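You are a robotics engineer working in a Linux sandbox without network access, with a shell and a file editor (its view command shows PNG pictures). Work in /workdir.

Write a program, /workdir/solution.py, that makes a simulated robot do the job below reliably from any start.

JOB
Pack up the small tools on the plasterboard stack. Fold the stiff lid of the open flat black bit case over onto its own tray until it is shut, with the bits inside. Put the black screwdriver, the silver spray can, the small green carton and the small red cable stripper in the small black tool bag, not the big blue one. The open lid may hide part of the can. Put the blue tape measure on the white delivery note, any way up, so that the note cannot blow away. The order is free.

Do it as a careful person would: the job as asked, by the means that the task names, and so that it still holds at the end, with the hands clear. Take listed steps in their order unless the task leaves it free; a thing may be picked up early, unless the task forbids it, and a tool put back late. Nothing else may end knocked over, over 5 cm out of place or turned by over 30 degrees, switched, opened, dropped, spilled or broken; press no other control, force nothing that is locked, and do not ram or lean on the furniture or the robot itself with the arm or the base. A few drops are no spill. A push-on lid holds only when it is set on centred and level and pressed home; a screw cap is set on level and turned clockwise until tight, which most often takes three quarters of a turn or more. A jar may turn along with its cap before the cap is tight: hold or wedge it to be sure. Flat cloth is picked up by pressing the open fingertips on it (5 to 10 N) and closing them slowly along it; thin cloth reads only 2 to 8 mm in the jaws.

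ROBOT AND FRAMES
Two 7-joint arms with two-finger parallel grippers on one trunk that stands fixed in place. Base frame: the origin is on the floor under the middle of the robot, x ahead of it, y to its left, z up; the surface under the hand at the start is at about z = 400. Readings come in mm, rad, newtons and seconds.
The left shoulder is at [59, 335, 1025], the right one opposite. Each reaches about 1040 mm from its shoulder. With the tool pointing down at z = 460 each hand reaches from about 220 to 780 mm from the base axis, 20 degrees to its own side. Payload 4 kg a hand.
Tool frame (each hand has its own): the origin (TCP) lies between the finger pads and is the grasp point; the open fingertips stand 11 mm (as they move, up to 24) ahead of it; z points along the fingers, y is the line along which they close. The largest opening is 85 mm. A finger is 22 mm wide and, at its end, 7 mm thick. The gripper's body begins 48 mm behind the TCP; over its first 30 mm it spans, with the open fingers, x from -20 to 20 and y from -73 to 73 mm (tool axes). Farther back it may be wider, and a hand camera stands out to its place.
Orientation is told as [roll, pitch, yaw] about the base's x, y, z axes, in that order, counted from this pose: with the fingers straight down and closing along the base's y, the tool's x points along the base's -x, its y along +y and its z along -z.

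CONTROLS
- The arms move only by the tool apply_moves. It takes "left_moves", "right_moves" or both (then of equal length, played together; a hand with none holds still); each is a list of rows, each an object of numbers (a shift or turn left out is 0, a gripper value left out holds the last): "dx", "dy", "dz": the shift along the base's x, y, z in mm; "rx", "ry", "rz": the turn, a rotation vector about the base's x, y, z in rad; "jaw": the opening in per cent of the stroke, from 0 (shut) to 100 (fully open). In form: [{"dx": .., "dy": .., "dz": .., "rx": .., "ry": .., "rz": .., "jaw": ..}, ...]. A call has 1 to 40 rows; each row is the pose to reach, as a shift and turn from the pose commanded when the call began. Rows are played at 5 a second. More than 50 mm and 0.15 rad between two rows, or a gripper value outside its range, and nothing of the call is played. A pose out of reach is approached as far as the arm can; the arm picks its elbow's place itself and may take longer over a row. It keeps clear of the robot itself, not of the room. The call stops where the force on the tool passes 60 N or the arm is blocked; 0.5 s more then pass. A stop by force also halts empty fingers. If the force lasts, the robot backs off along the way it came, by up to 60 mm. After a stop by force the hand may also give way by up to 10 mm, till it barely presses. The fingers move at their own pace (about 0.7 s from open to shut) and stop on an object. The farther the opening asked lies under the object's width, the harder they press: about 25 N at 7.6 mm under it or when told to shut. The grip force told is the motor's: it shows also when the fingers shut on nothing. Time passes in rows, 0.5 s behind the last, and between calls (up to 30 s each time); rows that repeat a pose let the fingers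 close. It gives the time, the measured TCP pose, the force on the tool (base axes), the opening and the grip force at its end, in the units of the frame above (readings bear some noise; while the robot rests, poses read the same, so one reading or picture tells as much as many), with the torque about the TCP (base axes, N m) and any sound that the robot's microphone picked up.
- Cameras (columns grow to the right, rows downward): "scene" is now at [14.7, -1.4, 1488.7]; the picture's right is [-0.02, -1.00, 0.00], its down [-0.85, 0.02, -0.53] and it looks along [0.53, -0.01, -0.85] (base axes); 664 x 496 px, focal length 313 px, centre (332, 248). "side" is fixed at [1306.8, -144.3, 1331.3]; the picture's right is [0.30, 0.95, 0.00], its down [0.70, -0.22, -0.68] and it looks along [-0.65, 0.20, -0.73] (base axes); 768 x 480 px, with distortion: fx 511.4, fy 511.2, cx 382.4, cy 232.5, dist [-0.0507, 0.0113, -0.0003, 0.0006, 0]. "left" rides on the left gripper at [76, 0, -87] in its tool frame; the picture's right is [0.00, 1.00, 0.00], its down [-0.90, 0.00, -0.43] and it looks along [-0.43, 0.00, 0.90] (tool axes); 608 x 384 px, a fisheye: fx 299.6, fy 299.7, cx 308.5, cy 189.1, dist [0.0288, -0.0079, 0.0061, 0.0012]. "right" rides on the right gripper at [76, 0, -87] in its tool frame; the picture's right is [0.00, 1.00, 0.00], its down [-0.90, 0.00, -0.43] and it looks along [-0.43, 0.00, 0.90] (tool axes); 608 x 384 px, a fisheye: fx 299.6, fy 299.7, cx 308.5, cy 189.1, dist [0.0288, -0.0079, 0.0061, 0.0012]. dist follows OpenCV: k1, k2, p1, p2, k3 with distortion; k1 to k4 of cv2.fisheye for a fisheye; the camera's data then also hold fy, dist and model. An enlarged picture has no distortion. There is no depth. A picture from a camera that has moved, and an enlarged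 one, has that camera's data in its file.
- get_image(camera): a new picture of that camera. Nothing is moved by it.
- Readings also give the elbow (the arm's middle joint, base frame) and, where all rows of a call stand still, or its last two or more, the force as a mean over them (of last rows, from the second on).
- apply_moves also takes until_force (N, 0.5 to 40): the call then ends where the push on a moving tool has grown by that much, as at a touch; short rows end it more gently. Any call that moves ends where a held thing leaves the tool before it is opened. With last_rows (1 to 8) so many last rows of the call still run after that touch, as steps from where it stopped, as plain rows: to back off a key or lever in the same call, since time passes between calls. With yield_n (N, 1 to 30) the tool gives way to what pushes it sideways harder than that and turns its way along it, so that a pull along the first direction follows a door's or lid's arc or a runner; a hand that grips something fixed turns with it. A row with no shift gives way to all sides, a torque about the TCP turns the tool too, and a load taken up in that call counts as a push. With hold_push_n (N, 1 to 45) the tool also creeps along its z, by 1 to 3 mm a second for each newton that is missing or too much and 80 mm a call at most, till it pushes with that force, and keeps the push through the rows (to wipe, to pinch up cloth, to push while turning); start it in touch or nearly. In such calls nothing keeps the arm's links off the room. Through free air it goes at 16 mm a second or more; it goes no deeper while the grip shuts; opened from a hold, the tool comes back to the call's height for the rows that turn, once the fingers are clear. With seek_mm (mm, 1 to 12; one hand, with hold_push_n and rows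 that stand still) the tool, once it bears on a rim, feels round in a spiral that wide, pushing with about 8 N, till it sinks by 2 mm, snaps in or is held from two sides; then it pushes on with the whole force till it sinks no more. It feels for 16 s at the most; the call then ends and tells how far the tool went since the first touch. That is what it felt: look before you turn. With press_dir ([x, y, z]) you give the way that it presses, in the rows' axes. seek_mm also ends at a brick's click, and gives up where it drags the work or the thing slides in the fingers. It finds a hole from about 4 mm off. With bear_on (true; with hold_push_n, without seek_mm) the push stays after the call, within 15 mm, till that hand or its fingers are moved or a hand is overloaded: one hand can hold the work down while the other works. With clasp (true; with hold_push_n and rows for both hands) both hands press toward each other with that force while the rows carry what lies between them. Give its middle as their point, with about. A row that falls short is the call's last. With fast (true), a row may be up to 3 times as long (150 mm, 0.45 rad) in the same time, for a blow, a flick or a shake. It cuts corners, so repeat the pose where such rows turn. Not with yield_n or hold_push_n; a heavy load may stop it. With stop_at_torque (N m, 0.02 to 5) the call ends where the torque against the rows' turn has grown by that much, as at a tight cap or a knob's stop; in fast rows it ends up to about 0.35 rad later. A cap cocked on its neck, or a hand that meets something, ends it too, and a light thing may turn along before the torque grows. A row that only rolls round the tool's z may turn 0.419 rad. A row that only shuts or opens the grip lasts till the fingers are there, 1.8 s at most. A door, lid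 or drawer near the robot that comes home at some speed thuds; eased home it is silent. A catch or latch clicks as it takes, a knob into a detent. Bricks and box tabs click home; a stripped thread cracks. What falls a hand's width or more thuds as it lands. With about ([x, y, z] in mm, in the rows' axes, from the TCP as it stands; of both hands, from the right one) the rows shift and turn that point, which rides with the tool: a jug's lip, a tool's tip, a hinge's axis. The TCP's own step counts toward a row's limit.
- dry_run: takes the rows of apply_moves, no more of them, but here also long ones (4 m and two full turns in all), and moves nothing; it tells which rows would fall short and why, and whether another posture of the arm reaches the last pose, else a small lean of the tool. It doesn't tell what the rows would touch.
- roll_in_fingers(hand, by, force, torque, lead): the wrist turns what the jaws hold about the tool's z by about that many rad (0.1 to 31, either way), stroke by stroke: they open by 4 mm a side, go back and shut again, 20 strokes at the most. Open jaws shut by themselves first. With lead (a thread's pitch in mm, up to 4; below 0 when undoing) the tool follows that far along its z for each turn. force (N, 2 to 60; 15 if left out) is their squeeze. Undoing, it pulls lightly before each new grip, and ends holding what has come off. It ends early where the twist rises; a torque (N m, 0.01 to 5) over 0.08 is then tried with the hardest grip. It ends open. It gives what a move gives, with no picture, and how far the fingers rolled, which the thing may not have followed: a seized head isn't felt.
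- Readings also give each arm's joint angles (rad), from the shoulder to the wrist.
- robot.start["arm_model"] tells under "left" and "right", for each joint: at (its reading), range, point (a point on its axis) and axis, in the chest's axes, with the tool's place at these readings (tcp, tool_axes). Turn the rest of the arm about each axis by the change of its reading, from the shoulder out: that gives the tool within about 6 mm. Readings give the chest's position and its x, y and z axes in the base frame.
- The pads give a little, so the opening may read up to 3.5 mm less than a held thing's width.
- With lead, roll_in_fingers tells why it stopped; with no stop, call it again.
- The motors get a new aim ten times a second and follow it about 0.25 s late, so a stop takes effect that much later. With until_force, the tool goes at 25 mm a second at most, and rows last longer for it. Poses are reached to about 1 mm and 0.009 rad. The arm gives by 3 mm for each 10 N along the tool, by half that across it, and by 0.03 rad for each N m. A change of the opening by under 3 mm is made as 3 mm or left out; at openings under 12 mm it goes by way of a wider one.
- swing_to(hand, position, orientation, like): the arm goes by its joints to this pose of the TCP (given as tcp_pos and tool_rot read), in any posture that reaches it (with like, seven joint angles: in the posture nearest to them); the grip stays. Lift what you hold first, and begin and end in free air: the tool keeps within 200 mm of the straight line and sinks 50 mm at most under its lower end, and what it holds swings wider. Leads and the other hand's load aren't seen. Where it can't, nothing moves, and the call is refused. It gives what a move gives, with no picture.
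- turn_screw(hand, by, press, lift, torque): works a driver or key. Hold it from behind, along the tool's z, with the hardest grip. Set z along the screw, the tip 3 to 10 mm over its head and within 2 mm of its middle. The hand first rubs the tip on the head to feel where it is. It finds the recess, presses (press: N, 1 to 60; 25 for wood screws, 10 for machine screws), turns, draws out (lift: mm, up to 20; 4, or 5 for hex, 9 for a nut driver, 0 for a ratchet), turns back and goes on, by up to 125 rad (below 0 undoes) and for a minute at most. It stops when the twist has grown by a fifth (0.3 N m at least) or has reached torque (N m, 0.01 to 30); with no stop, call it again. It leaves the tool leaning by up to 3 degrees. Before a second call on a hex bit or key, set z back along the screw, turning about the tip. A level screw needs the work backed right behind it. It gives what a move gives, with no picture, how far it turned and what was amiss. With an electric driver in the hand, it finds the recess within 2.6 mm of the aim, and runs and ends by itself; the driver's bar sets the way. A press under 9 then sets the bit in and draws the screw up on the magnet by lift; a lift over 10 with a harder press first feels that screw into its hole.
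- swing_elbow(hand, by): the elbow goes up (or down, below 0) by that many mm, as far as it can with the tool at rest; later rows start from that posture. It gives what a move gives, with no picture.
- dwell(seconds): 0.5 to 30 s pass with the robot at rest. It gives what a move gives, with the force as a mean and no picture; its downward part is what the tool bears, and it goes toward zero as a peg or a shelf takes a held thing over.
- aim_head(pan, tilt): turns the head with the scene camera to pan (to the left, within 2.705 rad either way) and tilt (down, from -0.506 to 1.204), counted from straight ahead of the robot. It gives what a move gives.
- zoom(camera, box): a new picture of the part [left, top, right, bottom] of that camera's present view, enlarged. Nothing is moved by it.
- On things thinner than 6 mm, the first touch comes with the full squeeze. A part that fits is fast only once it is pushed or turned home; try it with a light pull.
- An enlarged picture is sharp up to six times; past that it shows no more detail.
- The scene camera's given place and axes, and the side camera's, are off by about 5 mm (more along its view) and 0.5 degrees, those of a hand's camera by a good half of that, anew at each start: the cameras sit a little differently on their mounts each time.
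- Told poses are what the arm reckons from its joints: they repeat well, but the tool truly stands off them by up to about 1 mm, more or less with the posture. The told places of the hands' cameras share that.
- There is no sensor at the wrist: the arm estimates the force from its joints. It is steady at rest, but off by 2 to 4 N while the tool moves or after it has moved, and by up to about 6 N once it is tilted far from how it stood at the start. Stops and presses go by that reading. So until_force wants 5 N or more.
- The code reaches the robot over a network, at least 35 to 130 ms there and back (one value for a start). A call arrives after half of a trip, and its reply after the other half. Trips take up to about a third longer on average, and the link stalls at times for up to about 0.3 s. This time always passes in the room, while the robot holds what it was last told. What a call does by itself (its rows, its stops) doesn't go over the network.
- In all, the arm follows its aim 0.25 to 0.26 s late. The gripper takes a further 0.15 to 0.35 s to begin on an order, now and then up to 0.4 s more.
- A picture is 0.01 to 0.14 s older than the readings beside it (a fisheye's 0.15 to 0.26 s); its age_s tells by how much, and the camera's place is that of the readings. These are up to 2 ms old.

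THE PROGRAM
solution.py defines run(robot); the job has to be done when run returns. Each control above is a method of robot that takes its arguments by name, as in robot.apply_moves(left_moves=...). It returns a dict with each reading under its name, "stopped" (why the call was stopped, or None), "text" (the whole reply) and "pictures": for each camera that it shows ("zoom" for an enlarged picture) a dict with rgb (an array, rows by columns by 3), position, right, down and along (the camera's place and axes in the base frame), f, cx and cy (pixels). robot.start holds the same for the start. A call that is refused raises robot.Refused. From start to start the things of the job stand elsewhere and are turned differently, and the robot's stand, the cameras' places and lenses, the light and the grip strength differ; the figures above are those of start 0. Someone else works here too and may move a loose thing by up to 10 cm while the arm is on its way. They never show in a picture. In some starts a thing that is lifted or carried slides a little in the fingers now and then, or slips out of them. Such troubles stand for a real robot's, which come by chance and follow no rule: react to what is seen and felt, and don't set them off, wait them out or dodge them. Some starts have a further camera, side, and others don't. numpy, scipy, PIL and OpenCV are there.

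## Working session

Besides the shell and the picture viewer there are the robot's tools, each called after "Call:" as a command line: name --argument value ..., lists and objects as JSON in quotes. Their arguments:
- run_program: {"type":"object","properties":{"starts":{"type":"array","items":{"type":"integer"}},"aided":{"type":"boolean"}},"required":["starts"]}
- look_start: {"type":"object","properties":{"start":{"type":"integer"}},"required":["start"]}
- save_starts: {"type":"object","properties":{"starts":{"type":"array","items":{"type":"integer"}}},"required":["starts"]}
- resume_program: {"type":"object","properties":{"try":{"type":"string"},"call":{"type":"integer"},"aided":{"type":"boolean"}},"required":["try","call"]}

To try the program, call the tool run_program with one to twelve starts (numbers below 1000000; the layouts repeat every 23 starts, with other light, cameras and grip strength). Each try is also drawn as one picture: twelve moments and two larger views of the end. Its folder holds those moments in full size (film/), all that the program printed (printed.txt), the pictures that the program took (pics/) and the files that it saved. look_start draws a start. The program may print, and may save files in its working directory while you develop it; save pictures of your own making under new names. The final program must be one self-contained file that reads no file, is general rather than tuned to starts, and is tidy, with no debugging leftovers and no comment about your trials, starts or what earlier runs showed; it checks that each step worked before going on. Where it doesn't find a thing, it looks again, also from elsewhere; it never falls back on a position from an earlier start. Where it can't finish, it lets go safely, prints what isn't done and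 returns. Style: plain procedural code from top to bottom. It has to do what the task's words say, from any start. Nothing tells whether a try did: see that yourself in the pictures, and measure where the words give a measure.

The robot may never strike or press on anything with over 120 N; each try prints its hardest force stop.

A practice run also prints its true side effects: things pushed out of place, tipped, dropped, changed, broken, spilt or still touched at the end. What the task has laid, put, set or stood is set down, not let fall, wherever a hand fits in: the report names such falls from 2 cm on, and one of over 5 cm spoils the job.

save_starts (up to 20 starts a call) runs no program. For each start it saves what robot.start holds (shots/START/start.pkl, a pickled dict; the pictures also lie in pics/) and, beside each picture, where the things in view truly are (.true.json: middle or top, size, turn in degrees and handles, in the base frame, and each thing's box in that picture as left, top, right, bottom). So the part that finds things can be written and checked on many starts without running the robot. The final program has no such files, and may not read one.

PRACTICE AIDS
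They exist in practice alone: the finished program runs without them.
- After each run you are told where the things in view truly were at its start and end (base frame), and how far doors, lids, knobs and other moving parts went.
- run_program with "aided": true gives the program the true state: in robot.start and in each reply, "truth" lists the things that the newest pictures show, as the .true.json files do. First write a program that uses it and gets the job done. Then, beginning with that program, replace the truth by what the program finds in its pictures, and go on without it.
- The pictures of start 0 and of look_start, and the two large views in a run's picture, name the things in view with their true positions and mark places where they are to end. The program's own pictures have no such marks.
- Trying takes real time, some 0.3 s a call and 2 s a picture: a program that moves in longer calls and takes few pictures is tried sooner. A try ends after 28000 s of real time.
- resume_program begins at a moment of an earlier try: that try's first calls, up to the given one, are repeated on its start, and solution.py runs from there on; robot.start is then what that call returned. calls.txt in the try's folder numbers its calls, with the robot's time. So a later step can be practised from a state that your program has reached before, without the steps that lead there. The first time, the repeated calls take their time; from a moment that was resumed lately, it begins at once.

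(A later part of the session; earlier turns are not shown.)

```bash
cd /workdir/dev; cat p0_head.py; cat p1_motion.py
```

```text
"""Packs up the small tools on the plasterboard stack.

Things are found by fitting their known shapes to the pictures, each hold is planned together with the
place where the thing is to be set down, and each step is checked by sight, grip width or touch.
Lengths are in mm and angles in rad, in the base frame.
"""
import itertools

import cv2
import numpy as np
from scipy.spatial.transform import Rotation

TABLE = 400.0
UP = np.array([0.0, 0.0, 1.0])
HANDS = ("left", "right")
MAP_CELLS = np.stack(np.meshgrid(np.arange(-200, 1500, 5), np.arange(-1300, 1300, 5), TABLE), -1)[:, :, 0]

WRIST, UPPER_ARM, FOREARM = 309.5, 420.9, 314.4
MAX_STRETCH, MIN_STRETCH = 728.0, 300.0
SQUEEZE = 10.0

BAG_ROOM, BAG_FLOOR, BAG_RIM = np.array([132.0, 80.0]), 421.0, 605.0
HINGE_BACK, HINGE_HEIGHT, LID_LENGTH, LID_THICKNESS = 57.0, 11.0, 117.0, 11.0


# ---------------------------------------------------------------- shapes
# A shape is a list of convex parts, each an array of corners; x runs along the thing and z up from the table.

def slab(half_width, *sections):
    """A part with flat sides, from (x, bottom, top) sections."""
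    return np.array([[x, y, z] for x, *levels in sections for z in levels for y in (-half_width, half_width)], float)


def block(length, width, height):
    return slab(width / 2, (-length / 2, 0, height), (length / 2, 0, height))


def rod(height, *sections):
    """A round part that lies along x, from (x, radius) sections."""
    angles = np.arange(12) * np.pi / 6
    return np.array([[x, r * np.cos(a), height + r * np.sin(a)] for x, r in sections for a in angles])


def disc(radius, bottom, top):
    angles = np.arange(20) * np.pi / 10
    return np.array([[radius * np.cos(a), radius * np.sin(a), z] for z in (bottom, top) for a in angles])


def bit_case(degrees):
    """The tray, with its front toward +x, and the lid opened by so much."""
    lid = slab(70, (2, 0, LID_THICKNESS), (LID_LENGTH, 0, LID_THICKNESS))
    lid = Rotation.from_euler("y", -degrees, degrees=True).apply(lid) + [-HINGE_BACK, 0, HINGE_HEIGHT]
    return [block(110, 140, HINGE_HEIGHT), lid]


def mirrored(*corners):
    """A part from the corners of one of its four like quarters."""
    return np.vstack([np.multiply(corners, [x, y, 1.0]) for x in (-1, 1) for y in (-1, 1)])


LID_ANGLES = (100, 112, 86, 65, 42, 20, 0)

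# Each thing has one shape for each way in which it can rest.
SHAPES = {
    "carton": [[block(70, 50, 40)], [block(70, 40, 50)], [block(50, 40, 70)]],
    "stripper": [[slab(14.5, (-29, 0, 10), (-7, 0, 26), (7, 0, 26), (29, 0, 10))]],
    "screwdriver": [[rod(15.5, (-107, 9), (-100, 15.5), (-45, 15.5), (-6, 11)), rod(15.5, (-6, 3.5), (105, 3.5))]],
    "can": [[rod(26, (-67, 26), (41, 26), (50, 21), (55, 11)), rod(26, (55, 11), (68, 11))]],
    "tape": [[slab(15.5, (-34, 5, 42), (-24, 0, 58), (-9, 0, 66), (9, 0, 66), (24, 0, 58), (34, 5, 42))],
             [block(72, 66, 32)]],
    "note": [[block(148, 105, 1)]],
    "case": [bit_case(degrees) for degrees in LID_ANGLES],
    "bag": [[block(300, 200, 100), block(200, 184, 170),
             slab(92, (100, 0, 170), (150, 0, 197)), slab(92, (-100, 0, 170), (-150, 0, 197))]],
    "big bag": [[mirrored((240, 165, 0), (278, 100, 0), (220, 186, 85), (277, 130, 128), (150, 150, 215), (250, 118, 255))]],
    "spool": [[disc(85, 68, 73), disc(85, 0, 5)]],
}

# The room that the bags take up, with handles, pockets and contents: (half length, half width, corner radius, height).
BULK = {"bag": [(154, 102, 15, 205), (65, 155, 40, 175)],
        "big bag": [(265, 155, 30, 250), (250, 178, 15, 107), (120, 200, 45, 200), (240, 115, 0, 330)]}

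# How each thing is searched for round a patch of its colour: the step, the steps along and across it, and the yaws.
HALF_TURN, FULL_TURN = np.arange(12) * np.pi / 12, np.arange(24) * np.pi / 12
SEARCH = {"bag": (12, 4, 4, HALF_TURN), "big bag": (20, 5, 5, HALF_TURN), "spool": (8, 3, 3, [0]),
          "case": (10, 4, 4, FULL_TURN[::2]), "note": (10, 3, 3, HALF_TURN), "carton": (6, 2, 2, HALF_TURN),
          "stripper": (5, 2, 2, HALF_TURN), "tape": (6, 2, 2, HALF_TURN), "screwdriver": (6, 4, 2, FULL_TURN),
          "can": (6, 10, 3, FULL_TURN)}
LEAST_MATCH = dict.fromkeys(SEARCH, 0.0)

# Where along a thing the pads may take it, the best place first.
HOLD_PLACES = {"carton": (0, -15, 15), "stripper": (0, -8, 8), "screwdriver": (-52, -40, -66),
               "can": (-8, 12, -30, 25), "tape": (0,)}
# The two bulky things get an end of the bag each: how far beyond its middle they are to lie.
BAG_ENDS = {"can": -58, "carton": 58}
PITCHES, LEANS = np.radians([-20, -10, 0, 8, 15, 21, 27, 33, 39]), np.radians([0, -10, 10, -20, 20])

TASKS = {"case": "the bit case is not shut", "tape": "the tape measure is not on the delivery note",
         "screwdriver": "the screwdriver is not in the bag", "stripper": "the cable stripper is not in the bag",
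         "carton": "the green carton is not in the bag", "can": "the spray can is not in the bag"}


def unit(angle):
    return np.array([np.cos(angle), np.sin(angle), 0.0])


def wrap(angle):
    return (angle + np.pi) % (2 * np.pi) - np.pi


def turned(points, angle):
    """Points turned about the upright axis; the angle may be an array that broadcasts against them."""
    c, s = np.cos(angle), np.sin(angle)
    x, y = c * points[..., 0] - s * points[..., 1], s * points[..., 0] + c * points[..., 1]
    return np.stack([x, y, points[..., 2] + 0 * x], -1)


def placed(points, spot):
    """Points of a shape that stands on the table at spot = [x, y, yaw]."""
    spot = np.asarray(spot, float)
    return turned(np.asarray(points, float), spot[..., 2]) + spot * [1, 1, 0] + TABLE * UP


def shape_of(thing):
    return SHAPES[thing["name"]][thing["rest"]]


def size_of(thing):
    return np.ptp(np.vstack(shape_of(thing)), axis=0)


# ---------------------------------------------------------------- poses and reach
# A pose is [x, y, z, heading, pitch, roll]. The heading is the side on which the hand's camera sits,
# the pitch swings the fingers toward that side, and the roll turns the hand about that direction.

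def axes_of(poses):
    angles = np.asarray(poses, float)[..., [3, 5, 4]] * [1, 1, -1]
    turn = Rotation.from_euler("ZXY", angles.reshape(-1, 3)).as_matrix()
    return turn.reshape(angles.shape + (3,)) * [1, -1, -1]


def shifted(pose, by):
    return pose + np.r_[by, 0, 0, 0]


def bearing(job, hand, poses):
    """The direction from the shoulder; at this heading the last joint stands in the middle of its range."""
    offset = poses[..., :3] - job["shoulder"][hand]
    return np.arctan2(offset[..., 1], offset[..., 0])


def pose_now(job, hand):
    place = np.array(job["read"][hand + "_tcp_pos"])
    turn = Rotation.from_euler("xyz", job["read"][hand + "_tool_rot"]).as_matrix() * [-1, -1, 1]
    heading, roll, pitch = Rotation.from_matrix(turn).as_euler("ZXY")
    joints = job["read"][hand + "_joint angles"]
    twist = joints[6] + joints[4] * np.cos(joints[5])
    near = bearing(job, hand, place) + (-twist if hand == "left" else twist)
    return np.r_[place, near + wrap(heading - near), -pitch, roll]


def opening_now(job, hand):
    return job["read"][hand + "_gripper_width"]


def unwound(job, hand, poses):
    poses = np.array(poses, float)
    middle = bearing(job, hand, poses)
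    poses[..., 3] = middle + wrap(poses[..., 3] - middle)
    return poses


def strain(job, hand, poses):
    """How awkward poses are for an arm; infinite where they are out of its reach."""
    fingers = axes_of(poses)[..., 2]
    arm = poses[..., :3] - WRIST * fingers - job["shoulder"][hand]
    stretch = np.linalg.norm(arm, axis=-1)
    bend = np.arccos(np.clip((arm * fingers).sum(-1) / stretch, -1, 1))
    straight = np.arccos(np.clip((stretch ** 2 + FOREARM ** 2 - UPPER_ARM ** 2) / (2 * stretch * FOREARM), -1, 1))
    twist = np.abs(wrap(poses[..., 3] - bearing(job, hand, poses)))
    across = np.arctan2(arm[..., 1], arm[..., 0]) * (-1 if hand == "left" else 1)
    cost = (np.maximum(stretch - 705, 0) ** 2 / 500 + 2 * np.maximum(straight + 0.15 - bend, 0)
            + 3 * np.maximum(twist - 2.3, 0) + 50 * np.maximum(across - 1.17, 0))
    return np.where((stretch > MAX_STRETCH) | (stretch < MIN_STRETCH), np.inf, cost)


def effort(job, hand, poses):
    """A small price on changing hands and on turning the wrist, so that a plan once begun is kept."""
    return 0.1 * np.abs(poses[..., 3] - pose_now(job, hand)[3]) + 0.5 * (hand in job["parked"])


# ---------------------------------------------------------------- room for the hand
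# The hand and its load are balls [x, y, z, radius]; what stands on the table is upright prisms
# [x, y, yaw, half length, half width, corner radius, top].

def tip_length(opening):
    return 24 - 13 * (opening / 85) ** 2.3


def hand_balls(opening):
    tip, half = tip_length(opening), opening / 2
    knuckle, elbow = np.array([half + 22, tip - 49]), np.array([55 + 0.095 * opening, -64 - 0.27 * opening])
    balls = []
    for x, y in itertools.product((-1, 1), repeat=2):
        balls += [[5 * x, y * (half + 6), tip - back, 7] for back in (6, 18, 30)]
        balls += [[10 * x, y * side, z, 8.5] for side, z in np.linspace(knuckle, elbow - [1, 0], 4)]
        balls += [[-42, 8 * y, -102 + 10 * x, 13]]
    balls += [[0, 0, -68, 20], [0, -24, -80, 20], [0, 24, -80, 20], [81, 0, -99, 22], [55, 0, -114, 9]]
    balls += [[60, y, -152, 17] for y in (-30, 0, 30)]
    balls += [[0, 0, z, 39] for z in range(-125, -290, -25)] + [[0, 0, -WRIST, 60]]
    return np.array(balls, float)


def shape_balls(thing):
    balls = []
    for part in shape_of(thing):
        low, high = part.min(0), part.max(0)
        radius = min(9, (high - low).min() / 2)
        xs = np.linspace(low[0] + radius, high[0] - radius, int((high - low)[0] / 22) + 2)
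        ys, zs = ((low[i] + radius, high[i] - radius) for i in (1, 2))
        balls += [[x, y, z, radius] for x, y, z in itertools.product(xs, ys, zs)]
    return np.unique(balls, axis=0)


def prisms(job, without=None):
    rows = []
    for name, thing in job["things"].items():
        if name in BULK:
            rows += [[*thing["spot"], *outline, TABLE + height] for *outline, height in BULK[name]]
        elif name not in (without, "note"):
            for part in shape_of(thing):
                low, high = part.min(0), part.max(0)
                middle, half = placed((low + high) / 2, thing["spot"]), (high - low) / 2
                rows.append([*middle[:2], thing["spot"][2], *half[:2], half[0] * (name == "spool"), TABLE + high[2]])
    return np.array(rows)


def balls_at(poses, balls):
    return poses[..., None, :3] + balls[:, :3] @ np.swapaxes(axes_of(poses), -1, -2)


def beside(points, prism):
    """The distance from a prism in plan view, below zero inside it."""
    local = np.abs(turned(points - [prism[0], prism[1], 0], -prism[2])[..., :2]) - prism[3:5] + prism[5]
    return np.linalg.norm(np.maximum(local, 0), axis=-1) + np.minimum(local.max(-1), 0) - prism[5]


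def clearance(points, radii, obstacles):
    gap = np.full(points.shape[:-2], np.inf)
    for prism in obstacles:
        side, above = beside(points, prism), points[..., 2] - prism[6]
        distance = np.hypot(np.maximum(side, 0), np.maximum(above, 0)) + np.minimum(np.maximum(side, above), 0)
        gap = np.minimum(gap, (distance - radii).min(-1))
    return gap


def rise_needed(poses, balls, obstacles, margin):
    points = balls_at(poses, balls)
    level = np.full(points.shape[:-1], TABLE)
    for prism in obstacles:
        level = np.where(beside(points, prism) < balls[:, 3] + 25, np.maximum(level, prism[6]), level)
    return np.maximum((level + margin + balls[:, 3] - points[..., 2]).max(-1), 0)


# ---------------------------------------------------------------- moving

def line_through(poses, step=45.0):
    """Poses at most one row apart, along straight legs."""
    path = []
    for a, b in zip(poses[:-1], poses[1:]):
        rows = max(np.linalg.norm(b[:3] - a[:3]) / step, np.linalg.norm(b[3:] - a[3:]) / min(0.12, step / 120))
        path += list(np.linspace(a, b, int(rows) + 2)[1:])


def route(job, hand, start, goal, balls, margin):
    """A way that stays in reach and rises over whatever lies between its ends."""
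    way = np.vstack([start, line_through([start, goal], 35)])
    arm = way[:, :3] - WRIST * axes_of(way)[..., 2] - job["shoulder"][hand]
    out = np.hypot(arm[:, 0], arm[:, 1])
    allowed = np.clip(out, 250, np.sqrt(np.maximum(MAX_STRETCH ** 2 - arm[:, 2] ** 2, 250 ** 2)))
    way[1:, :2] += (arm[:, :2] * (allowed / out - 1)[:, None])[1:]
    needed = way[:, 2] + rise_needed(way, balls, prisms(job), margin)
    rows_apart = np.abs(np.subtract.outer(np.arange(len(way)), np.arange(len(way))))
    way[:, 2] = (needed - 28 * np.maximum(rows_apart - 1, 0)).max(1)
    return line_through([start, *way])


def rows_for(job, hand, path, opening=None):
    now = pose_now(job, hand)
    turns = Rotation.from_matrix(axes_of(path) @ axes_of(now).T).as_rotvec()
    jaw = {} if opening is None else {"jaw": float(np.clip(opening / 0.85, 0, 100))}
    return {hand + "_moves": [dict(zip(("dx", "dy", "dz", "rx", "ry", "rz"), map(float, row)), **jaw)
                              for row in np.c_[path[:, :3] - now[:3], turns]]}


def in_reach(job, hand, path):
    chosen = np.unique(np.linspace(0, len(path) - 1, min(40, len(path) // 2 + 2)).round().astype(int))
    try:
        return "short" not in job["robot"].dry_run(**rows_for(job, hand, path[chosen]))["text"]
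    except job["robot"].Refused:
        return False


def play(job, hand, path, opening=None, **options):
    """Runs a path, and tells whether the hand came to its end without a stop."""
    job["parked"].discard(hand)
    path = line_through([pose_now(job, hand), *path], 49)
    for first in range(0, len(path), 39):
        part = path[first:first + 39]
        reply = job["robot"].apply_moves(**rows_for(job, hand, np.vstack([part, part[-1]]), opening), **options)
        job["read"].update(reply)
        job["heard"] += reply["text"]
        if reply["stopped"] or np.linalg.norm(reply[hand + "_tcp_pos"] - part[-1, :3]) > 12:
            return False
    return True


def move(job, hand, *poses, step=45.0, **options):
    return play(job, hand, line_through([pose_now(job, hand), *poses], step), **options)


def set_jaws(job, hand, opening):
    rows = rows_for(job, hand, pose_now(job, hand)[None], opening)
    job["read"].update(job["robot"].apply_moves(**rows))


def empty_route(job, hand, goal):
    return route(job, hand, pose_now(job, hand), goal, hand_balls(85), 50)


def park(job, hand):
    """Takes an empty hand up and to the side, with the elbow up and the wrist unwound."""
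    if hand in job["parked"]:
        return
    side = 1 if hand == "left" else -1
    goal = np.array([300, 600 * side, 950, 0.85 * side, 0, 0])
    now = pose_now(job, hand)
    high = shifted(now, max(0, 720 - now[2]) * UP)
    way = np.vstack([line_through([now, high]), route(job, hand, high, goal, hand_balls(85), 50)])
    arrived = play(job, hand, way)
    joints = np.array(job["read"][hand + "_joint angles"])
    if pose_now(job, hand)[2] > 700 and (not arrived or abs(joints[4]) > 1 or abs(joints[6]) > 1 or joints[5] < 0):
        turn = Rotation.from_matrix(axes_of(goal) * [-1, 1, -1]).as_euler("xyz")
        try:
            job["read"].update(job["robot"].swing_to(hand=hand, position=goal[:3].tolist(), orientation=turn.tolist(),
                                                     like=[-0.85, 0.25, 0, 1.92, 0, 0.98, 0]))
        except job["robot"].Refused:
            return
    job["parked"].add(hand)


def park_both(job):
    for hand in HANDS:
        park(job, hand)


def make_room_for(job, hand):
    park(job, HANDS[1 - HANDS.index(hand)])
```

```bash
cd /workdir/dev; cat p2_vision.py
```

```text
# ---------------------------------------------------------------- seeing

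def project(view, points):
    offset = points - view["position"]
    x, y, z = offset @ view["right"], offset @ view["down"], offset @ view["along"]
    if view.get("model") == "fisheye":
        radius = np.hypot(x, y) + 1e-6
        angle = np.arctan2(radius, z)
        scale = angle * np.polyval([*view["dist"][::-1], 1], angle ** 2) / radius
    else:
        scale = 1 / np.maximum(z, 1)
    return np.stack([view["cx"] + view["f"] * x * scale, view["cy"] + view["f"] * y * scale], -1).astype(np.float32)


def robot_balls(job):
    """Both arms and hands as they stand, with their loads."""
    balls = []
    for hand in HANDS:
        pose, own = pose_now(job, hand), hand_balls(opening_now(job, hand))
        if job["load"] and job["load"]["hand"] == hand:
            own = np.vstack([own, job["load"]["balls"]])
        balls.append(np.c_[balls_at(pose, own), own[:, 3]])
        shoulder, elbow = job["shoulder"][hand], job["read"][hand + "_elbow"]
        joints = [shoulder - 280 * UP, shoulder, elbow, pose[:3] - WRIST * axes_of(pose)[:, 2]]
        balls += [np.c_[np.linspace(a, b, 10), np.full(10, 66)] for a, b in zip(joints, joints[1:])]
    return np.vstack(balls + [np.linspace([0, 0, 0, 170], [0, 0, 1000, 130], 10)])


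def sample(image, pixels):
    """An image's values at any array of pixel places; zero outside it."""
    flat = pixels.reshape(-1, 2)
    padded = np.resize(flat, (len(flat) // 1000 + 1, 1000, 2))
    values = cv2.remap(image, padded, None, cv2.INTER_LINEAR).reshape(-1, *image.shape[2:])
    return values[:len(flat)].reshape(pixels.shape[:-1] + image.shape[2:])


def ramp(values, low, high):
    return np.clip((values - low) / (high - low), 0, 1)


def unhidden(picture, balls):
    """One where a picture shows the room, zero where it shows the robot or nothing."""
    mask = np.zeros(picture["rgb"].shape[:2], np.float32)
    reach = 335 if picture.get("model") == "fisheye" else 9000
    cv2.circle(mask, (int(picture["cx"]), int(picture["cy"])), reach, 1, -1)
    ring = np.array([np.cos(a) * picture["right"] + np.sin(a) * picture["down"] for a in np.arange(10) * np.pi / 5])
    for *middle, radius in balls:
        if (middle - picture["position"]) @ picture["along"] > radius + 12:
            shell = middle + (radius + 2.5) * np.vstack([ring, picture["along"], -picture["along"]])
            cv2.fillConvexPoly(mask, cv2.convexHull(project(picture, shell).astype(np.int32)), 0)
    if picture.get("model") == "fisheye":
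        mask[-22:] = 0
        mask[200:] = np.minimum.accumulate(mask[200:])
    return cv2.morphologyEx(mask, cv2.MORPH_OPEN, np.ones((25, 31)))


def cue_maps(off):
    """From a picture's log colours against the board: its edges, and how much each pixel looks like each thing."""
    red, green, blue = np.moveaxis(off, -1, 0)
    light = off.mean(-1)
    dx, dy = (cv2.Sobel(off, -1, *order) / 8 for order in ((1, 0), (0, 1)))
    xx, yy, xy = (cv2.GaussianBlur(product.mean(-1), (0, 0), 0.7) for product in (dx * dx, dy * dy, dx * dy))
    slope = np.sqrt(xx + yy)
    scale = cv2.dilate(xx + yy, np.ones((5, 5))) + 0.012 ** 2
    grey, dark, bluish = ramp(np.ptp(off, axis=-1), 0.16, 0.08), ramp(-light, 0.22, 0.5), ramp(blue - red, 0.1, 0.25)
    plain = grey * ramp(np.abs(light + 0.08), 0.36, 0.22) * ramp(slope, 0.035, 0.015)
    black = dark * (1 - bluish)
    cues = {"carton": ramp(green - np.maximum(red, blue), 0.05, 0.2),
            "stripper": ramp(red - np.maximum(green, blue), 0.15, 0.35),
            "tape": np.maximum(dark, bluish), "screwdriver": black, "case": black, "bag": black,
            "big bag": np.maximum(dark, bluish) * ramp(blue - red, -0.02, 0.08),
            "spool": ramp(light + red - blue, 0.25, 0.45) * ramp(red - blue, 0.04, 0.12),
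            "note": ramp(light + 2 * (blue - green), 0.1, 0.25) * ramp(light, 0.7, 0.5) * grey,
            "can": grey * ramp(light, 0.12, 0.55)}
    return {"cues": cues, "plain": plain, "edges": np.dstack([(xx - yy) / scale, 2 * xy / scale])}


def prepare(picture, balls, centre):
    """Adds maps to a picture: what each pixel looks like against the board round it, and its edges."""
    view, seen = dict(picture), unhidden(picture, balls)
    tone = np.log(cv2.GaussianBlur(np.float32(picture["rgb"]), (0, 0), 1) + 8)
    spread = np.arange(-330, 331, 15)
    pixels = project(view, centre + np.stack(np.meshgrid(spread, spread, 0), -1).reshape(-1, 3))
    tones = sample(tone, pixels)[sample(seen, pixels) > 0.99]
    if len(tones) < 20:
        tones = tone[::8, ::8].reshape(-1, 3)
    tones = tones[np.argsort(tones.sum(1))]
    board = np.median(tones[len(tones) * 4 // 10:len(tones) * 9 // 10], axis=0)
    small = tone[::4, ::4] - board
    usable = seen[::4, ::4] * ramp(np.ptp(small, axis=-1), 0.11, 0.05)
    shade = np.zeros_like(small)
    for width in (12, 8, 6, 6):
        off = small - shade
        weight = (usable * ramp(np.abs(off.mean(-1) + 0.06), 0.27, 0.17) * ramp(np.ptp(off, axis=-1), 0.1, 0.05))[..., None]
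        total = cv2.GaussianBlur(weight, (0, 0), width)[..., None] + 0.002
        shade = (cv2.GaussianBlur(weight * small, (0, 0), width) + 0.002 * shade) / total
    off = tone - board - cv2.resize(shade, tone.shape[1::-1])
    return dict(view, seen=seen, off=off, **cue_maps(off))


def look(job, hand):
    picture = job["robot"].get_image(camera=hand)["pictures"][hand]
    return prepare(picture, robot_balls(job), job["centre"])


def outline(view, corners, count):
    """Points, evenly spread, round the outline of a convex part as a camera sees it."""
    corners = np.minimum(corners, [np.inf, np.inf, view["position"][2] - 25])
    offset = corners - view["position"]
    loop = cv2.convexHull(np.float32(offset[:, :2] / offset[:, 2:] * 1000), returnPoints=False)[:, 0]
    loop = corners[np.r_[loop, loop[0]]]
    along = np.r_[0, np.cumsum(np.linalg.norm(np.diff(loop, axis=0), axis=1))]
    return np.stack([np.interp(np.arange(count) * along[-1] / count, along, axis) for axis in loop.T], -1)


def silhouette(view, things):
    mask = np.zeros(view["seen"].shape, np.uint8)
    for thing in things:
        for part in shape_of(thing):
            pixels = project(view, outline(view, placed(part, thing["spot"]), 60))
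            cv2.fillPoly(mask, [np.rint(np.clip(pixels, -3000, 3000)).astype(np.int32)], 1)
    return mask


def outline_marks(view, thing):
    """Points on a thing's whole outline, in its own frame, and the outward direction at each in the picture."""
    loops = [outline(view, placed(part, thing["spot"]), int(np.ptp(part, axis=0).sum() ** 0.5 * 3)) for part in shape_of(thing)]
    pixels = [project(view, loop) for loop in loops]
    points, normals = [], []
    for loop, own in zip(loops, pixels):
        normal = (np.roll(own, 1, 0) - np.roll(own, -1, 0))[:, ::-1] * np.float32([1, -1])
        normal /= np.linalg.norm(normal, axis=1, keepdims=True) + 1e-6
        free = [all(cv2.pointPolygonTest(other, tuple(map(float, pixel)), False) < 0 for other in pixels if other is not own)
                for pixel in own + 2 * normal]
        points.append(loop[free])
        normals.append(normal[free])
    return turned(np.vstack(points) - placed([0, 0, 0], thing["spot"]), -thing["spot"][2]), np.vstack(normals)


def doubled(directions):
    """Directions as the edge map holds them: with their angle doubled, so that their sign is lost."""
    x, y = (directions / (np.linalg.norm(directions, axis=-1, keepdims=True) + 1e-6)).T
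    return np.c_[x * x - y * y, 2 * x * y]


def sheen(view, thing, spots, areas, edges):
    """How much the can's back shows of the bright, lengthwise streaks of brushed metal."""
    back = rod(26, *((x, 26) for x in range(-50, 51, 10)))
    back = back[back[:, 2] > 30]
    along = np.subtract(*(project(view, placed(back + [x, 0, 0], thing["spot"])) for x in (-2, 2)))
    pixels = project(view, placed(back, spots[:, None]))
    bright, _, seen = np.moveaxis(sample(areas, pixels), -1, 0)
    return (seen * (KB * bright - KS * (sample(edges, pixels) * doubled(along)).sum(-1))).mean(1)


KB, KS = 0.3, 0.3


def match(views, thing, spots, step):
    """How well the pictures show a thing's outline at each of some spots near its own, from 0 to 1."""
    total, weight = 0, 0.35
    for view in views:
        middle = placed([0, 0, 0], thing["spot"])
        if not (np.abs(project(view, middle) - [view["cx"], view["cy"]]) < [400, 290]).all():
            continue
        per_mm = view["f"] / np.linalg.norm(middle - view["position"])
        blur = max(1, round(step * per_mm / 2))
        if blur not in view["blurred"]:
            view["blurred"][blur] = [cv2.GaussianBlur(layers, (0, 0), max(blur - 0.7, 0.3)) for layers in view["layers"]]
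        areas, edges = view["blurred"][blur]
        points, normals = outline_marks(view, thing)
        pixels = project(view, placed(points, spots[:, None]))
        inside, outside = (sample(areas, pixels + side * (blur + 2.5) * normals) for side in (-1, 1))
        edge = (sample(edges, pixels) * doubled(normals)).sum(-1) * blur ** 0.5
        seen = np.minimum(inside[..., 2], outside[..., 2])
        total += (seen * (inside[..., 0] - outside[..., 0] + edge * (0.3 + 0.7 * outside[..., 1]))).mean(1) / 2
        total += sheen(view, thing, spots, areas, edges) if thing["name"] == "can" else 0
        weight += seen.mean(1)
    return total / weight * (1 + 0.35 / len(views)) + np.zeros(len(spots))


def settle(views, thing, step, along, across, turns):
    """Moves a thing to the best spot of a grid round it; the grid's extent is given in steps."""
    x, y, turn = (axis.ravel() for axis in np.mgrid[-along:along + 1, -across:across + 1, -turns:turns + 1])
    spots = thing["spot"] + step * (turned(np.c_[x, y, 0 * x], thing["spot"][2]) + np.outer(turn, UP) * 2 / size_of(thing)[0])
    scores = match(views, thing, spots, step)
    return dict(thing, spot=spots[scores.argmax()], score=scores.max())


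def seeds(job, views, name, middle, reach, count):
    """Places on the table where the pictures show the most of a thing's colour, with little of it round about."""
    size = np.ptp(SHAPES[name][0][0], axis=0)
    spread = np.arange(-reach, reach + 1, 5)
    cells = np.stack(np.meshgrid(spread, spread, 0), -1)[:, :, 0] + [*middle[:2], TABLE + SHAPES[name][0][0][:, 2].mean()]
    layers = np.array([sample(view["layers"][0], project(view, cells)) for view in views])
    cue = (layers[..., 0] * layers[..., 2]).sum(0) / (layers[..., 2].sum(0) + 0.5)
    width = np.sqrt(size[0] * size[1]) / 15
    strength = cv2.GaussianBlur(cue, (0, 0), width) - cv2.GaussianBlur(cue, (0, 0), 2 * width)
    strength[(on_map(job["off board"], cells) > size[0] / 2) | (np.linalg.norm(cells - middle, axis=-1) > reach)] = 0
    found = []
    while len(found) < count and strength.max() > 0.015 + 0.2 * (found[0][0] if found else 0):
        found.append((strength.max(), cells.reshape(-1, 3)[strength.argmax()]))
        strength[np.linalg.norm(cells - found[-1][1], axis=-1) < 10 * width] = 0
    return [cell for _, cell in found]


def layered(job, name, view):
    """A picture's maps for one thing, with the other known things blanked out."""
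    others = [thing for other, thing in job["things"].items() if other not in (name, "note")]
    cue = view["cues"][name]
    if name == "can" and "note" in job["things"]:
        cue = cue * (1 - cv2.dilate(silhouette(view, [job["things"]["note"]]), np.ones((9, 9))))
    areas = np.dstack([cue, view["plain"], view["seen"] * (1 - silhouette(view, others))])
    return dict(view, layers=[areas, view["edges"]], blurred={})


def apart(thing, other):
    """How far two fits of one thing differ."""
    probe = np.array([[-30, 0, 0], [30, 0, 0]])
    gaps = np.linalg.norm(placed(probe, thing["spot"]) - placed(probe, other["spot"]), axis=1)
    return gaps.max() + 10 * (thing["rest"] != other["rest"])


def find(job, name, views, near=None):
    """Fits a thing's shapes to pictures, anywhere on the table or near where it was. Gives the thing, or None."""
    views = [layered(job, name, view) for view in views]
    middle, reach, count = (placed([0, 0, 0], near["spot"]), 190, 3) if near else (job["centre"], 750, 5)
    step, along, across, turns = SEARCH[name]
    rests = range(len(SHAPES[name]))

    def merit(thing):
        return thing["score"] + (0.08 / (1 + (apart(thing, near) / 20) ** 2) if near else 0)

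    tries = [settle(views, dict(near, rest=rest), step, 3, 3, 2) for rest in rests if near]
    for cell, rest, yaw in itertools.product(seeds(job, views, name, middle, reach, count), rests, turns):
        spot = cell * [1, 1, 0] - turned(SHAPES[name][rest][0].mean(0) * [1, 1, 0], yaw) + yaw * UP
        tries.append(settle(views, {"name": name, "rest": rest, "spot": spot}, step, along, across, 0))
    for keep, fineness in ((12, 1), (8, 0.5), (4, 0.25), (2, 0.12)):
        tries = [settle(views, thing, max(step * fineness, 1), 2, 2, 2) for thing in sorted(tries, key=merit)[-keep:]]
    best = max(tries, key=merit, default=None)
    return best if best and best["score"] > LEAST_MATCH[name] else None


def on_map(layer, points):
    return sample(layer, np.float32((points[..., :2] - MAP_CELLS[0, 0, :2]) / 5))


def map_board(job):
    """From a survey: how far each place is from the nearest clutter or edge, and how far it lies off the board."""
    layers = np.array([sample(np.dstack([view["plain"] * view["seen"], view["seen"]]), project(view, MAP_CELLS))
                       for view in job["views"]]).sum(0)
    bare = np.uint8(layers[..., 0] > 0.7 * layers[..., 1] + 0.2)
    _, labels, stats, _ = cv2.connectedComponentsWithStats(cv2.erode(bare, np.ones((5, 5))))
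    areas = np.r_[0, stats[1:, cv2.CC_STAT_AREA]]
    board = np.zeros_like(bare)
    cv2.fillConvexPoly(board, cv2.convexHull(cv2.findNonZero(np.uint8(areas[labels] >= 0.1 * areas.max()))), 1)
    job["room"] = 5 * cv2.distanceTransform(bare * cv2.dilate(board, np.ones((5, 5))), cv2.DIST_L2, 5)
    job["off board"] = 5 * cv2.distanceTransform(1 - board, cv2.DIST_L2, 5)
```

```bash
cd /workdir/dev; cat p3_plan.py
```

```text
# ---------------------------------------------------------------- looking about

def survey(job, height=860.0):
    """Pictures of the work area from both hands."""
    ahead = np.arctan2(job["centre"][1], job["centre"][0])
    job["views"] = []
    for hand, side in (("right", -1), ("left", 1)):
        if job["things"]:
            make_room_for(job, hand)
        for out, aside in ((480, 200), (620, 130), (790, 240)):
            pose = np.r_[placed([out, aside * side, height - TABLE], [0, 0, ahead]), ahead, 0.35, 0]
            play(job, hand, empty_route(job, hand, pose), opening=85)
            job["views"].append(look(job, hand))
        park(job, hand)
    map_board(job)


def locate(job, name):
    """Makes sure that a thing's place is known: it is looked for in the last survey, then in new ones from other heights."""
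    for height in (None, 860.0, 790.0):
        if name not in job["things"] and height:
            survey(job, height)
        if name not in job["things"] and job["views"]:
            thing = find(job, name, job["views"])
            job["things"].update({name: thing} if thing else {})
    return name in job["things"]


def look_again(job, hand, name):
    """Renews the place of a known thing with a hand's camera, or drops it if it is not seen. Gives how far it was off."""
    before = job["things"].pop(name)
    thing = find(job, name, [look(job, hand)], before)
    if thing is None:
        return np.inf
    job["things"][name] = thing
    return apart(thing, before)


def check_on(job, hand, name):
    set_jaws(job, hand, 85)
    look_again(job, hand, name)


def forget(job, name):
    job["things"].pop(name, None)
    job["views"] = []


# ---------------------------------------------------------------- planning holds and places

def holds_for(thing):
    """Tool poses in the thing's own frame, and how little each is liked."""
    name, (_, width, height) = thing["name"], size_of(thing)
    level = {"can": 26, "screwdriver": 15.5, "stripper": 20, "tape": max(height - 22, height / 2)}.get(name, height - 11)
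    tip = tip_length(width)
    holds, dislike = [], []
    for heading, (rank, along), pitch in itertools.product((0, np.pi), enumerate(HOLD_PLACES[name]), PITCHES):
        fingers = axes_of([0, 0, 0, heading, pitch, 0])[:, 2]
        back = max(tip - 13, tip + (3 + 11 * abs(np.sin(pitch)) - level) / np.cos(pitch))
        holds.append(np.r_[[along, 0, level] - back * fingers, heading, pitch, 0])
        dislike.append(0.25 * rank + pitch ** 2)
    return np.array(holds), np.array(dislike)


def leaning(thing, holds, lean):
    """The holds with the hand leant to one side, and raised if need be to clear the table."""
    leant, balls = holds + [0, 0, 0, 0, 0, lean], hand_balls(open_for(thing))
    leant[:, 2] += np.maximum(2 + balls[:, 3] - balls_at(leant, balls)[..., 2], 0).max(1)
    return leant


def open_for(thing):
    return min(85, size_of(thing)[1] + 28)


def hold_poses(holds, spots):
    spots = np.asarray(spots, float)[..., None, :]
    place = placed(holds[..., :3], spots)
    return np.concatenate([place, holds[..., 3:] + spots[..., 2:] * [1, 0, 0]], -1)


def load_balls(thing, hold):
    balls = shape_balls(thing)
    return np.c_[(balls[:, :3] - hold[:3]) @ axes_of(hold), balls[:, 3]]


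def crowding(gap):
    return np.where(gap < -2, np.inf, np.maximum(22 - gap, 0) ** 2 / 100)


def cheapest(plans):
    return sorted((plan for plan in plans if plan["cost"] < np.inf), key=lambda plan: plan["cost"])[:24]


def hold_costs(job, hand, thing, holds, spots):
    """The cost of each hold (last axis) with the thing at each spot."""
    poses = hold_poses(holds, spots)
    cost = strain(job, hand, poses)
    possible = np.isfinite(cost)
    if possible.any():
        balls = hand_balls(open_for(thing))
        gap = clearance(balls_at(poses[possible], balls), balls[:, 3], prisms(job, thing["name"]))
        cost[possible] += crowding(gap)
    return cost


def bag_places(job, hand, thing, hold, count=1):
    """The best poses, as (cost, pose), in which a held thing would lie on the bag's floor."""
    bag = job["things"]["bag"]["spot"]
    if np.linalg.norm(bag[:2] - job["shoulder"][hand][:2]) > 900:
        return []
    load = load_balls(thing, hold)
    balls = np.vstack([load, hand_balls(size_of(thing)[1]), hand_balls(size_of(thing)[1] + 12)])
    turns = np.array([[0, 0, 0, end + skew, hold[4], roll] for end in (0, np.pi)
                      for skew in np.radians([-24, -12, 0, 12, 24]) for roll in np.radians(np.arange(-24, 25, 4))])
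    turns[:, 2] = BAG_FLOOR - (balls_at(turns, load)[..., 2] - load[:, 3]).min(1)
    points = balls_at(turns, balls)
    over = np.maximum(points[..., 2] + 12 - BAG_RIM, 0)
    reach = np.where(over < balls[:, 3], np.sqrt(np.maximum(balls[:, 3] ** 2 - over ** 2, 0)), -np.inf)[..., None]
    low, high = (points[..., :2] - reach).min(1), (points[..., :2] + reach).max(1)
    grid = np.array(list(itertools.product(range(-90, 91, 10), range(-45, 46, 5))), float)
    gaps = BAG_ROOM - np.maximum(high[:, None] + grid, -low[:, None] - grid)
    which, where = np.nonzero(gaps.min(-1) > 3)
    if not len(which):
        return []
    local = turns[which] + np.c_[grid[where], np.zeros((len(where), 4))]
    poses = np.c_[placed(local[:, :3] - TABLE * UP, bag), local[:, 3:] + [bag[2], 0, 0]]
    footprint = local[:, None, :2] + points[which, :len(load), :2]
    cost = strain(job, hand, poses + [0, 0, 12, 0, 0, 0])
    cost += (np.maximum([16, 11] - gaps[which, where], 0) ** 2).sum(-1) / 25
    cost += 3 * local[:, 5] ** 2 + np.sin(local[:, 3]) ** 2 + (pile_height(job, footprint).max(1) / 30) ** 2
    cost += 1 - np.minimum(np.abs(footprint.mean(1)) / [60, 30], 1).mean(-1)
    if thing["name"] in BAG_ENDS:
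        beyond = footprint[..., 0].mean(1) * np.sign(unit(bag[2])[:2] @ (bag[:2] - job["shoulder"][hand][:2]))
        cost += 14 * np.maximum(1 - beyond / BAG_ENDS[thing["name"]], 0) ** 2
    best = []
    while len(best) < count and cost.min() < (best[0][0] + 6 if best else np.inf):
        i = cost.argmin()
        best.append((cost[i], unwound(job, hand, poses[i])))
        cost[np.linalg.norm((local[:, :2] - local[i, :2]) / [50, 24], axis=1) < 1] = np.inf
        cost[np.abs(local[:, 3] - local[i, 3]) > 1] = np.inf
    return best


def pile_height(job, points):
    """How high above the bag's floor the packed things may lie at points in the bag's frame."""
    cells = np.stack(np.meshgrid(np.arange(-140, 141, 5), np.arange(-90, 91, 5), indexing="ij"), -1)
    distance = np.linalg.norm(cells[..., None, :] - job["packed"][:, :2], axis=-1)
    heights = (job["packed"][:, 2] * np.clip((45 - distance) / 25, 0, 1)).max(-1, initial=0)
    index = np.rint((points + [140, 90]) / 5).astype(int)
    return heights[index[..., 0], index[..., 1]]


def note_spots(job):
    note = job["things"]["note"]["spot"]
    return np.array([[*note[:2], note[2] + turn] for turn in np.arange(12) * np.pi / 6])


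def goal_costs(job, hand, thing, holds):
    """What it costs to bring the thing to its goal with each hold."""
    if thing["name"] == "tape":
        return hold_costs(job, hand, thing, holds, note_spots(job)).min(0)
    return np.array([(bag_places(job, hand, thing, hold) or [[np.inf]])[0][0] for hold in holds])


def spot_costs(job, thing, spots):
    """How poor spots are for a thing to lie at: close to what stands on the board, or not on bare board."""
    balls = shape_balls(thing)
    points = placed(balls[:, :3], spots[:, None])
    obstacles = list(prisms(job, thing["name"]))
    if "note" in job["things"]:
        obstacles.append(np.r_[job["things"]["note"]["spot"], 50, 28, 0, TABLE + 50])
    gap = clearance(points, balls[:, 3], obstacles)
    return np.maximum(60 - gap, 0) / 30 + np.maximum(20 - gap, 0) / 2 + 6 * (1 - bare(job, points).mean(1))


def free_spots(job, thing):
    """The best spots, with their costs, among the things on the board where a thing can be laid down for a while."""
    known = np.float32([other["spot"][:2] for other in job["things"].values()] + job["board"])
    hull = cv2.convexHull(known)
    cells = itertools.product(*(np.arange(low, high, 30) for low, high in zip(known.min(0), known.max(0))))
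    spots = np.array([[x, y, yaw] for x, y in cells if cv2.pointPolygonTest(hull, (float(x), float(y)), True) > 20
                      for yaw in np.arange(12) * np.pi / 6]).reshape(-1, 3)
    cost = spot_costs(job, thing, spots)
    best = [i for i in np.argsort(cost)[:480] if cost[i] < 10]
    return spots[best], cost[best]


def plans_for(job, thing):
    """Ways to take a thing, the best first: straight to its goal, or to a spot from where the goal can be reached."""
    holds, dislike = holds_for(thing)
    finish = {hand: goal_costs(job, hand, thing, holds) for hand in HANDS}
    takes = []
    for hand, lean in itertools.product(HANDS, LEANS):
        leant = leaning(thing, holds, lean)
        grasps = unwound(job, hand, hold_poses(leant, thing["spot"]))
        costs = hold_costs(job, hand, thing, leant, thing["spot"]) + dislike + effort(job, hand, grasps)
        costs += abs(lean) * (6 if thing["name"] in ("can", "screwdriver") else 14)
        takes += [(i, costs[i], {"hand": hand, "hold": holds[i], "grasp": grasps[i]}) for i in np.flatnonzero(costs < np.inf)]
    plans = [dict(take, cost=cost + finish[take["hand"]][i], relay=None) for i, cost, take in takes]
    if takes and min(plan["cost"] for plan in plans) > 6:
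        spots, rough = free_spots(job, thing)
        there = {hand: hold_costs(job, hand, thing, holds, spots) for hand in HANDS}
        onward = 4 + rough + np.minimum(*((there[hand] + dislike + finish[hand]).min(1) for hand in HANDS))
        for i, cost, take in takes:
            costs = cost + there[take["hand"]][:, i] + onward
            plans.append(dict(take, cost=costs.min(initial=np.inf), relay=spots[np.argsort(costs)[:6]]))
    return cheapest(plans)


def way_out(job, thing, hold, grasp):
    """Poses that lift a thing off the table, first drawing it out from under anything that overhangs it."""
    balls = load_balls(thing, hold)
    options = []
    for slide, sign in itertools.product((0, 20, 40, 60, 80), (-1, 1)):
        end = shifted(grasp, sign * slide * unit(grasp[3]) + 7 * UP)
        gap = clearance(balls_at(end, balls), balls[:, 3], prisms(job, thing["name"]))
        options.append((slide / 8 - min(gap, 2) * 3, end))
    end = min(options, key=lambda option: option[0])[1]
    return [shifted(grasp, 7 * UP), end, shifted(end, 20 * UP)]


def goal_poses(job, thing, plan):
    """Poses, the best first, in which the planned hold sets the thing down."""
    hand, hold = plan["hand"], plan["hold"]
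    if plan["relay"] is None and thing["name"] != "tape":
        return [pose for _, pose in bag_places(job, hand, thing, hold, 4)]
    spots = note_spots(job) if plan["relay"] is None else plan["relay"]
    poses = unwound(job, hand, hold_poses(hold[None], spots)[:, 0])
    cost = hold_costs(job, hand, thing, hold[None], spots)[:, 0]
    if plan["relay"] is None:
        cost += 0.2 * np.abs(wrap(spots[:, 2] - thing["spot"][2]))
    else:
        cost += np.arange(len(spots))
    return [poses[i] for i in np.argsort(cost)[:4] if np.isfinite(cost[i])]


def carrying_balls(thing, hold):
    return np.vstack([load_balls(thing, hold), hand_balls(size_of(thing)[1])])


def choose_plan(job, thing):
    """The best plan that has not failed yet and that the arm can follow, from where it stands to the release."""
    for plan in plans_for(job, thing):
        hand, hold, grasp = plan["hand"], plan["hold"], plan["grasp"]
        if any((np.abs(grasp - missed) < [4, 4, 4, 0.1, 0.1, 0.1]).all() for missed in job["missed"]):
            continue
        make_room_for(job, hand)
        approach = empty_route(job, hand, shifted(grasp, 100 * UP))
        out = way_out(job, thing, hold, grasp)
        taking = np.vstack([approach, line_through([approach[-1], grasp, *out])])
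        if not in_reach(job, hand, taking):
            continue
        for goal in goal_poses(job, thing, plan)[:2]:
            carry = route(job, hand, out[-1], goal, carrying_balls(thing, hold), 25)
            if in_reach(job, hand, np.vstack([taking, carry, line_through([carry[-1], shifted(goal, 10 * UP)])])):
                close = np.r_[grasp[:2], TABLE + size_of(thing)[2] + 30, grasp[3:]]
                return dict(plan, approach=approach, close=close, opening=open_for(thing))
    return None


def lid_points(case, angles, radius, off):
    """Points that ride with the lid, so far from its hinge and so far off its inner side."""
    return placed(np.c_[radius * np.cos(angles) - off * np.sin(angles) - HINGE_BACK, 0 * angles,
                        radius * np.sin(angles) + off * np.cos(angles) + HINGE_HEIGHT], case["spot"])


def lid_folds(case):
    """Paths on which the jaws hold the lid's edge and turn with it. They bear on the hinge, so that the tray stays put."""
    for end, side, pitch in itertools.product((42, 54), (-1, 1), np.radians([-30, -15, 0, 15, 30])):
        angles = np.radians(np.linspace(LID_ANGLES[case["rest"]], end, 16))
        radii = LID_LENGTH - 8 - np.minimum(np.arange(16), 2)
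        turns = np.c_[np.full((16, 2), [case["spot"][2] + side * np.pi / 2, pitch]), side * (np.pi / 2 - angles)]
        yield np.c_[lid_points(case, angles, radii, LID_THICKNESS / 2), turns], end / 6 - 7 + 3 * pitch ** 2, 55


def fingertip_paths(tips, headings):
    """Paths, with the hand leant every way, on which shut fingertips pass through some points."""
    leans = np.radians([-30, -15, 0, 15, 30])
    for heading, pitch, roll in itertools.product(headings, leans, leans):
        pose = np.r_[0, 0, 0, heading, pitch, roll]
        yield pose + np.c_[tips - 14 * axes_of(pose)[:, 2], 0 * tips], 6 * (pitch ** 2 + roll ** 2), 0


def choose_path(job, name, ways):
    """Of some (path, cost, opening) ways to work on a thing, the best that has room and that an arm can follow."""
    plans, obstacles = [], prisms(job, name)
    for hand, (path, cost, opening) in itertools.product(HANDS, ways):
        path, balls = path + unwound(job, hand, path[0]) - path[0], hand_balls(opening)
        cost += strain(job, hand, path).max() + effort(job, hand, path[0])
        if cost < np.inf:
            cost += crowding(clearance(balls_at(path, balls), balls[:, 3], obstacles).min())
        close = shifted(path[0], -55 * axes_of(path[0])[:, 2] if opening else 30 * UP)
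        plans.append({"cost": cost, "hand": hand, "path": path, "close": close, "opening": opening})
    for plan in cheapest(plans):
        make_room_for(job, plan["hand"])
        approach = empty_route(job, plan["hand"], shifted(plan["close"], 70 * UP))
        if in_reach(job, plan["hand"], np.vstack([approach, plan["close"], plan["path"]])):
            return dict(plan, approach=approach)
    return None


def choose_fold(job, case):
    return choose_path(job, "case", lid_folds(case))


def choose_push(job, case):
    angles = np.radians(np.arange(max(LID_ANGLES[case["rest"]], 42) + 16, 5, -4))
    tips = lid_points(case, angles, 96, LID_THICKNESS + 11)
    return choose_path(job, "case", fingertip_paths(tips, case["spot"][2] + np.array([0, np.pi])))


def choose_drag(job, thing):
    """A path that draws a thing, by its top, to where it can be taken."""
    shifts = np.array([length * unit(angle) for length in (50, 80) for angle in np.arange(16) * np.pi / 8])
    spots, holds = thing["spot"] + shifts, holds_for(thing)[0]
    cost = np.minimum(*(hold_costs(job, hand, thing, holds, spots).min(1).clip(0, 30) for hand in HANDS))
    cost += spot_costs(job, thing, spots) + spot_costs(job, thing, spots - shifts / 2).clip(0, 20)
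    top = placed([HOLD_PLACES[thing["name"]][0], 0, size_of(thing)[2] + 14], thing["spot"])
    tips = np.linspace(top, top + shifts[cost.argmin()], 10)
    return choose_path(job, thing["name"], fingertip_paths(tips, np.arange(8) * np.pi / 4))


def reach_for(job, name, planner):
    """Brings a hand to just short of a thing, looking at it from high up and from close by. Gives the plan, or None."""
    off, looked_closely = np.inf, False
    for _ in range(8):
        if name not in job["things"]:
            break
        thing = job["things"][name]
        plan = planner(job, thing)
        if plan is None:
            if len(job["parked"]) == 2:
                return None
            park_both(job)
            continue
        hand, hover = plan["hand"], plan["approach"][-1]
        away = hover - pose_now(job, hand)
        there = off < 25 and np.linalg.norm(away[:3]) < 40 and np.linalg.norm(away[3:]) < 0.45
        if there:
            set_jaws(job, hand, plan["opening"])
            move(job, hand, hover, plan["close"])
            steady = looked_closely and off < 8 or look_again(job, hand, name) < 8
            job["things"][name] = thing
            if steady:
                job["views"], job["heard"] = [], ""
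                return plan
            move(job, hand, hover)
            set_jaws(job, hand, 85)
        else:
            play(job, hand, plan["approach"], opening=85)
        off, looked_closely = look_again(job, hand, name), there
    forget(job, name)
    return None
```

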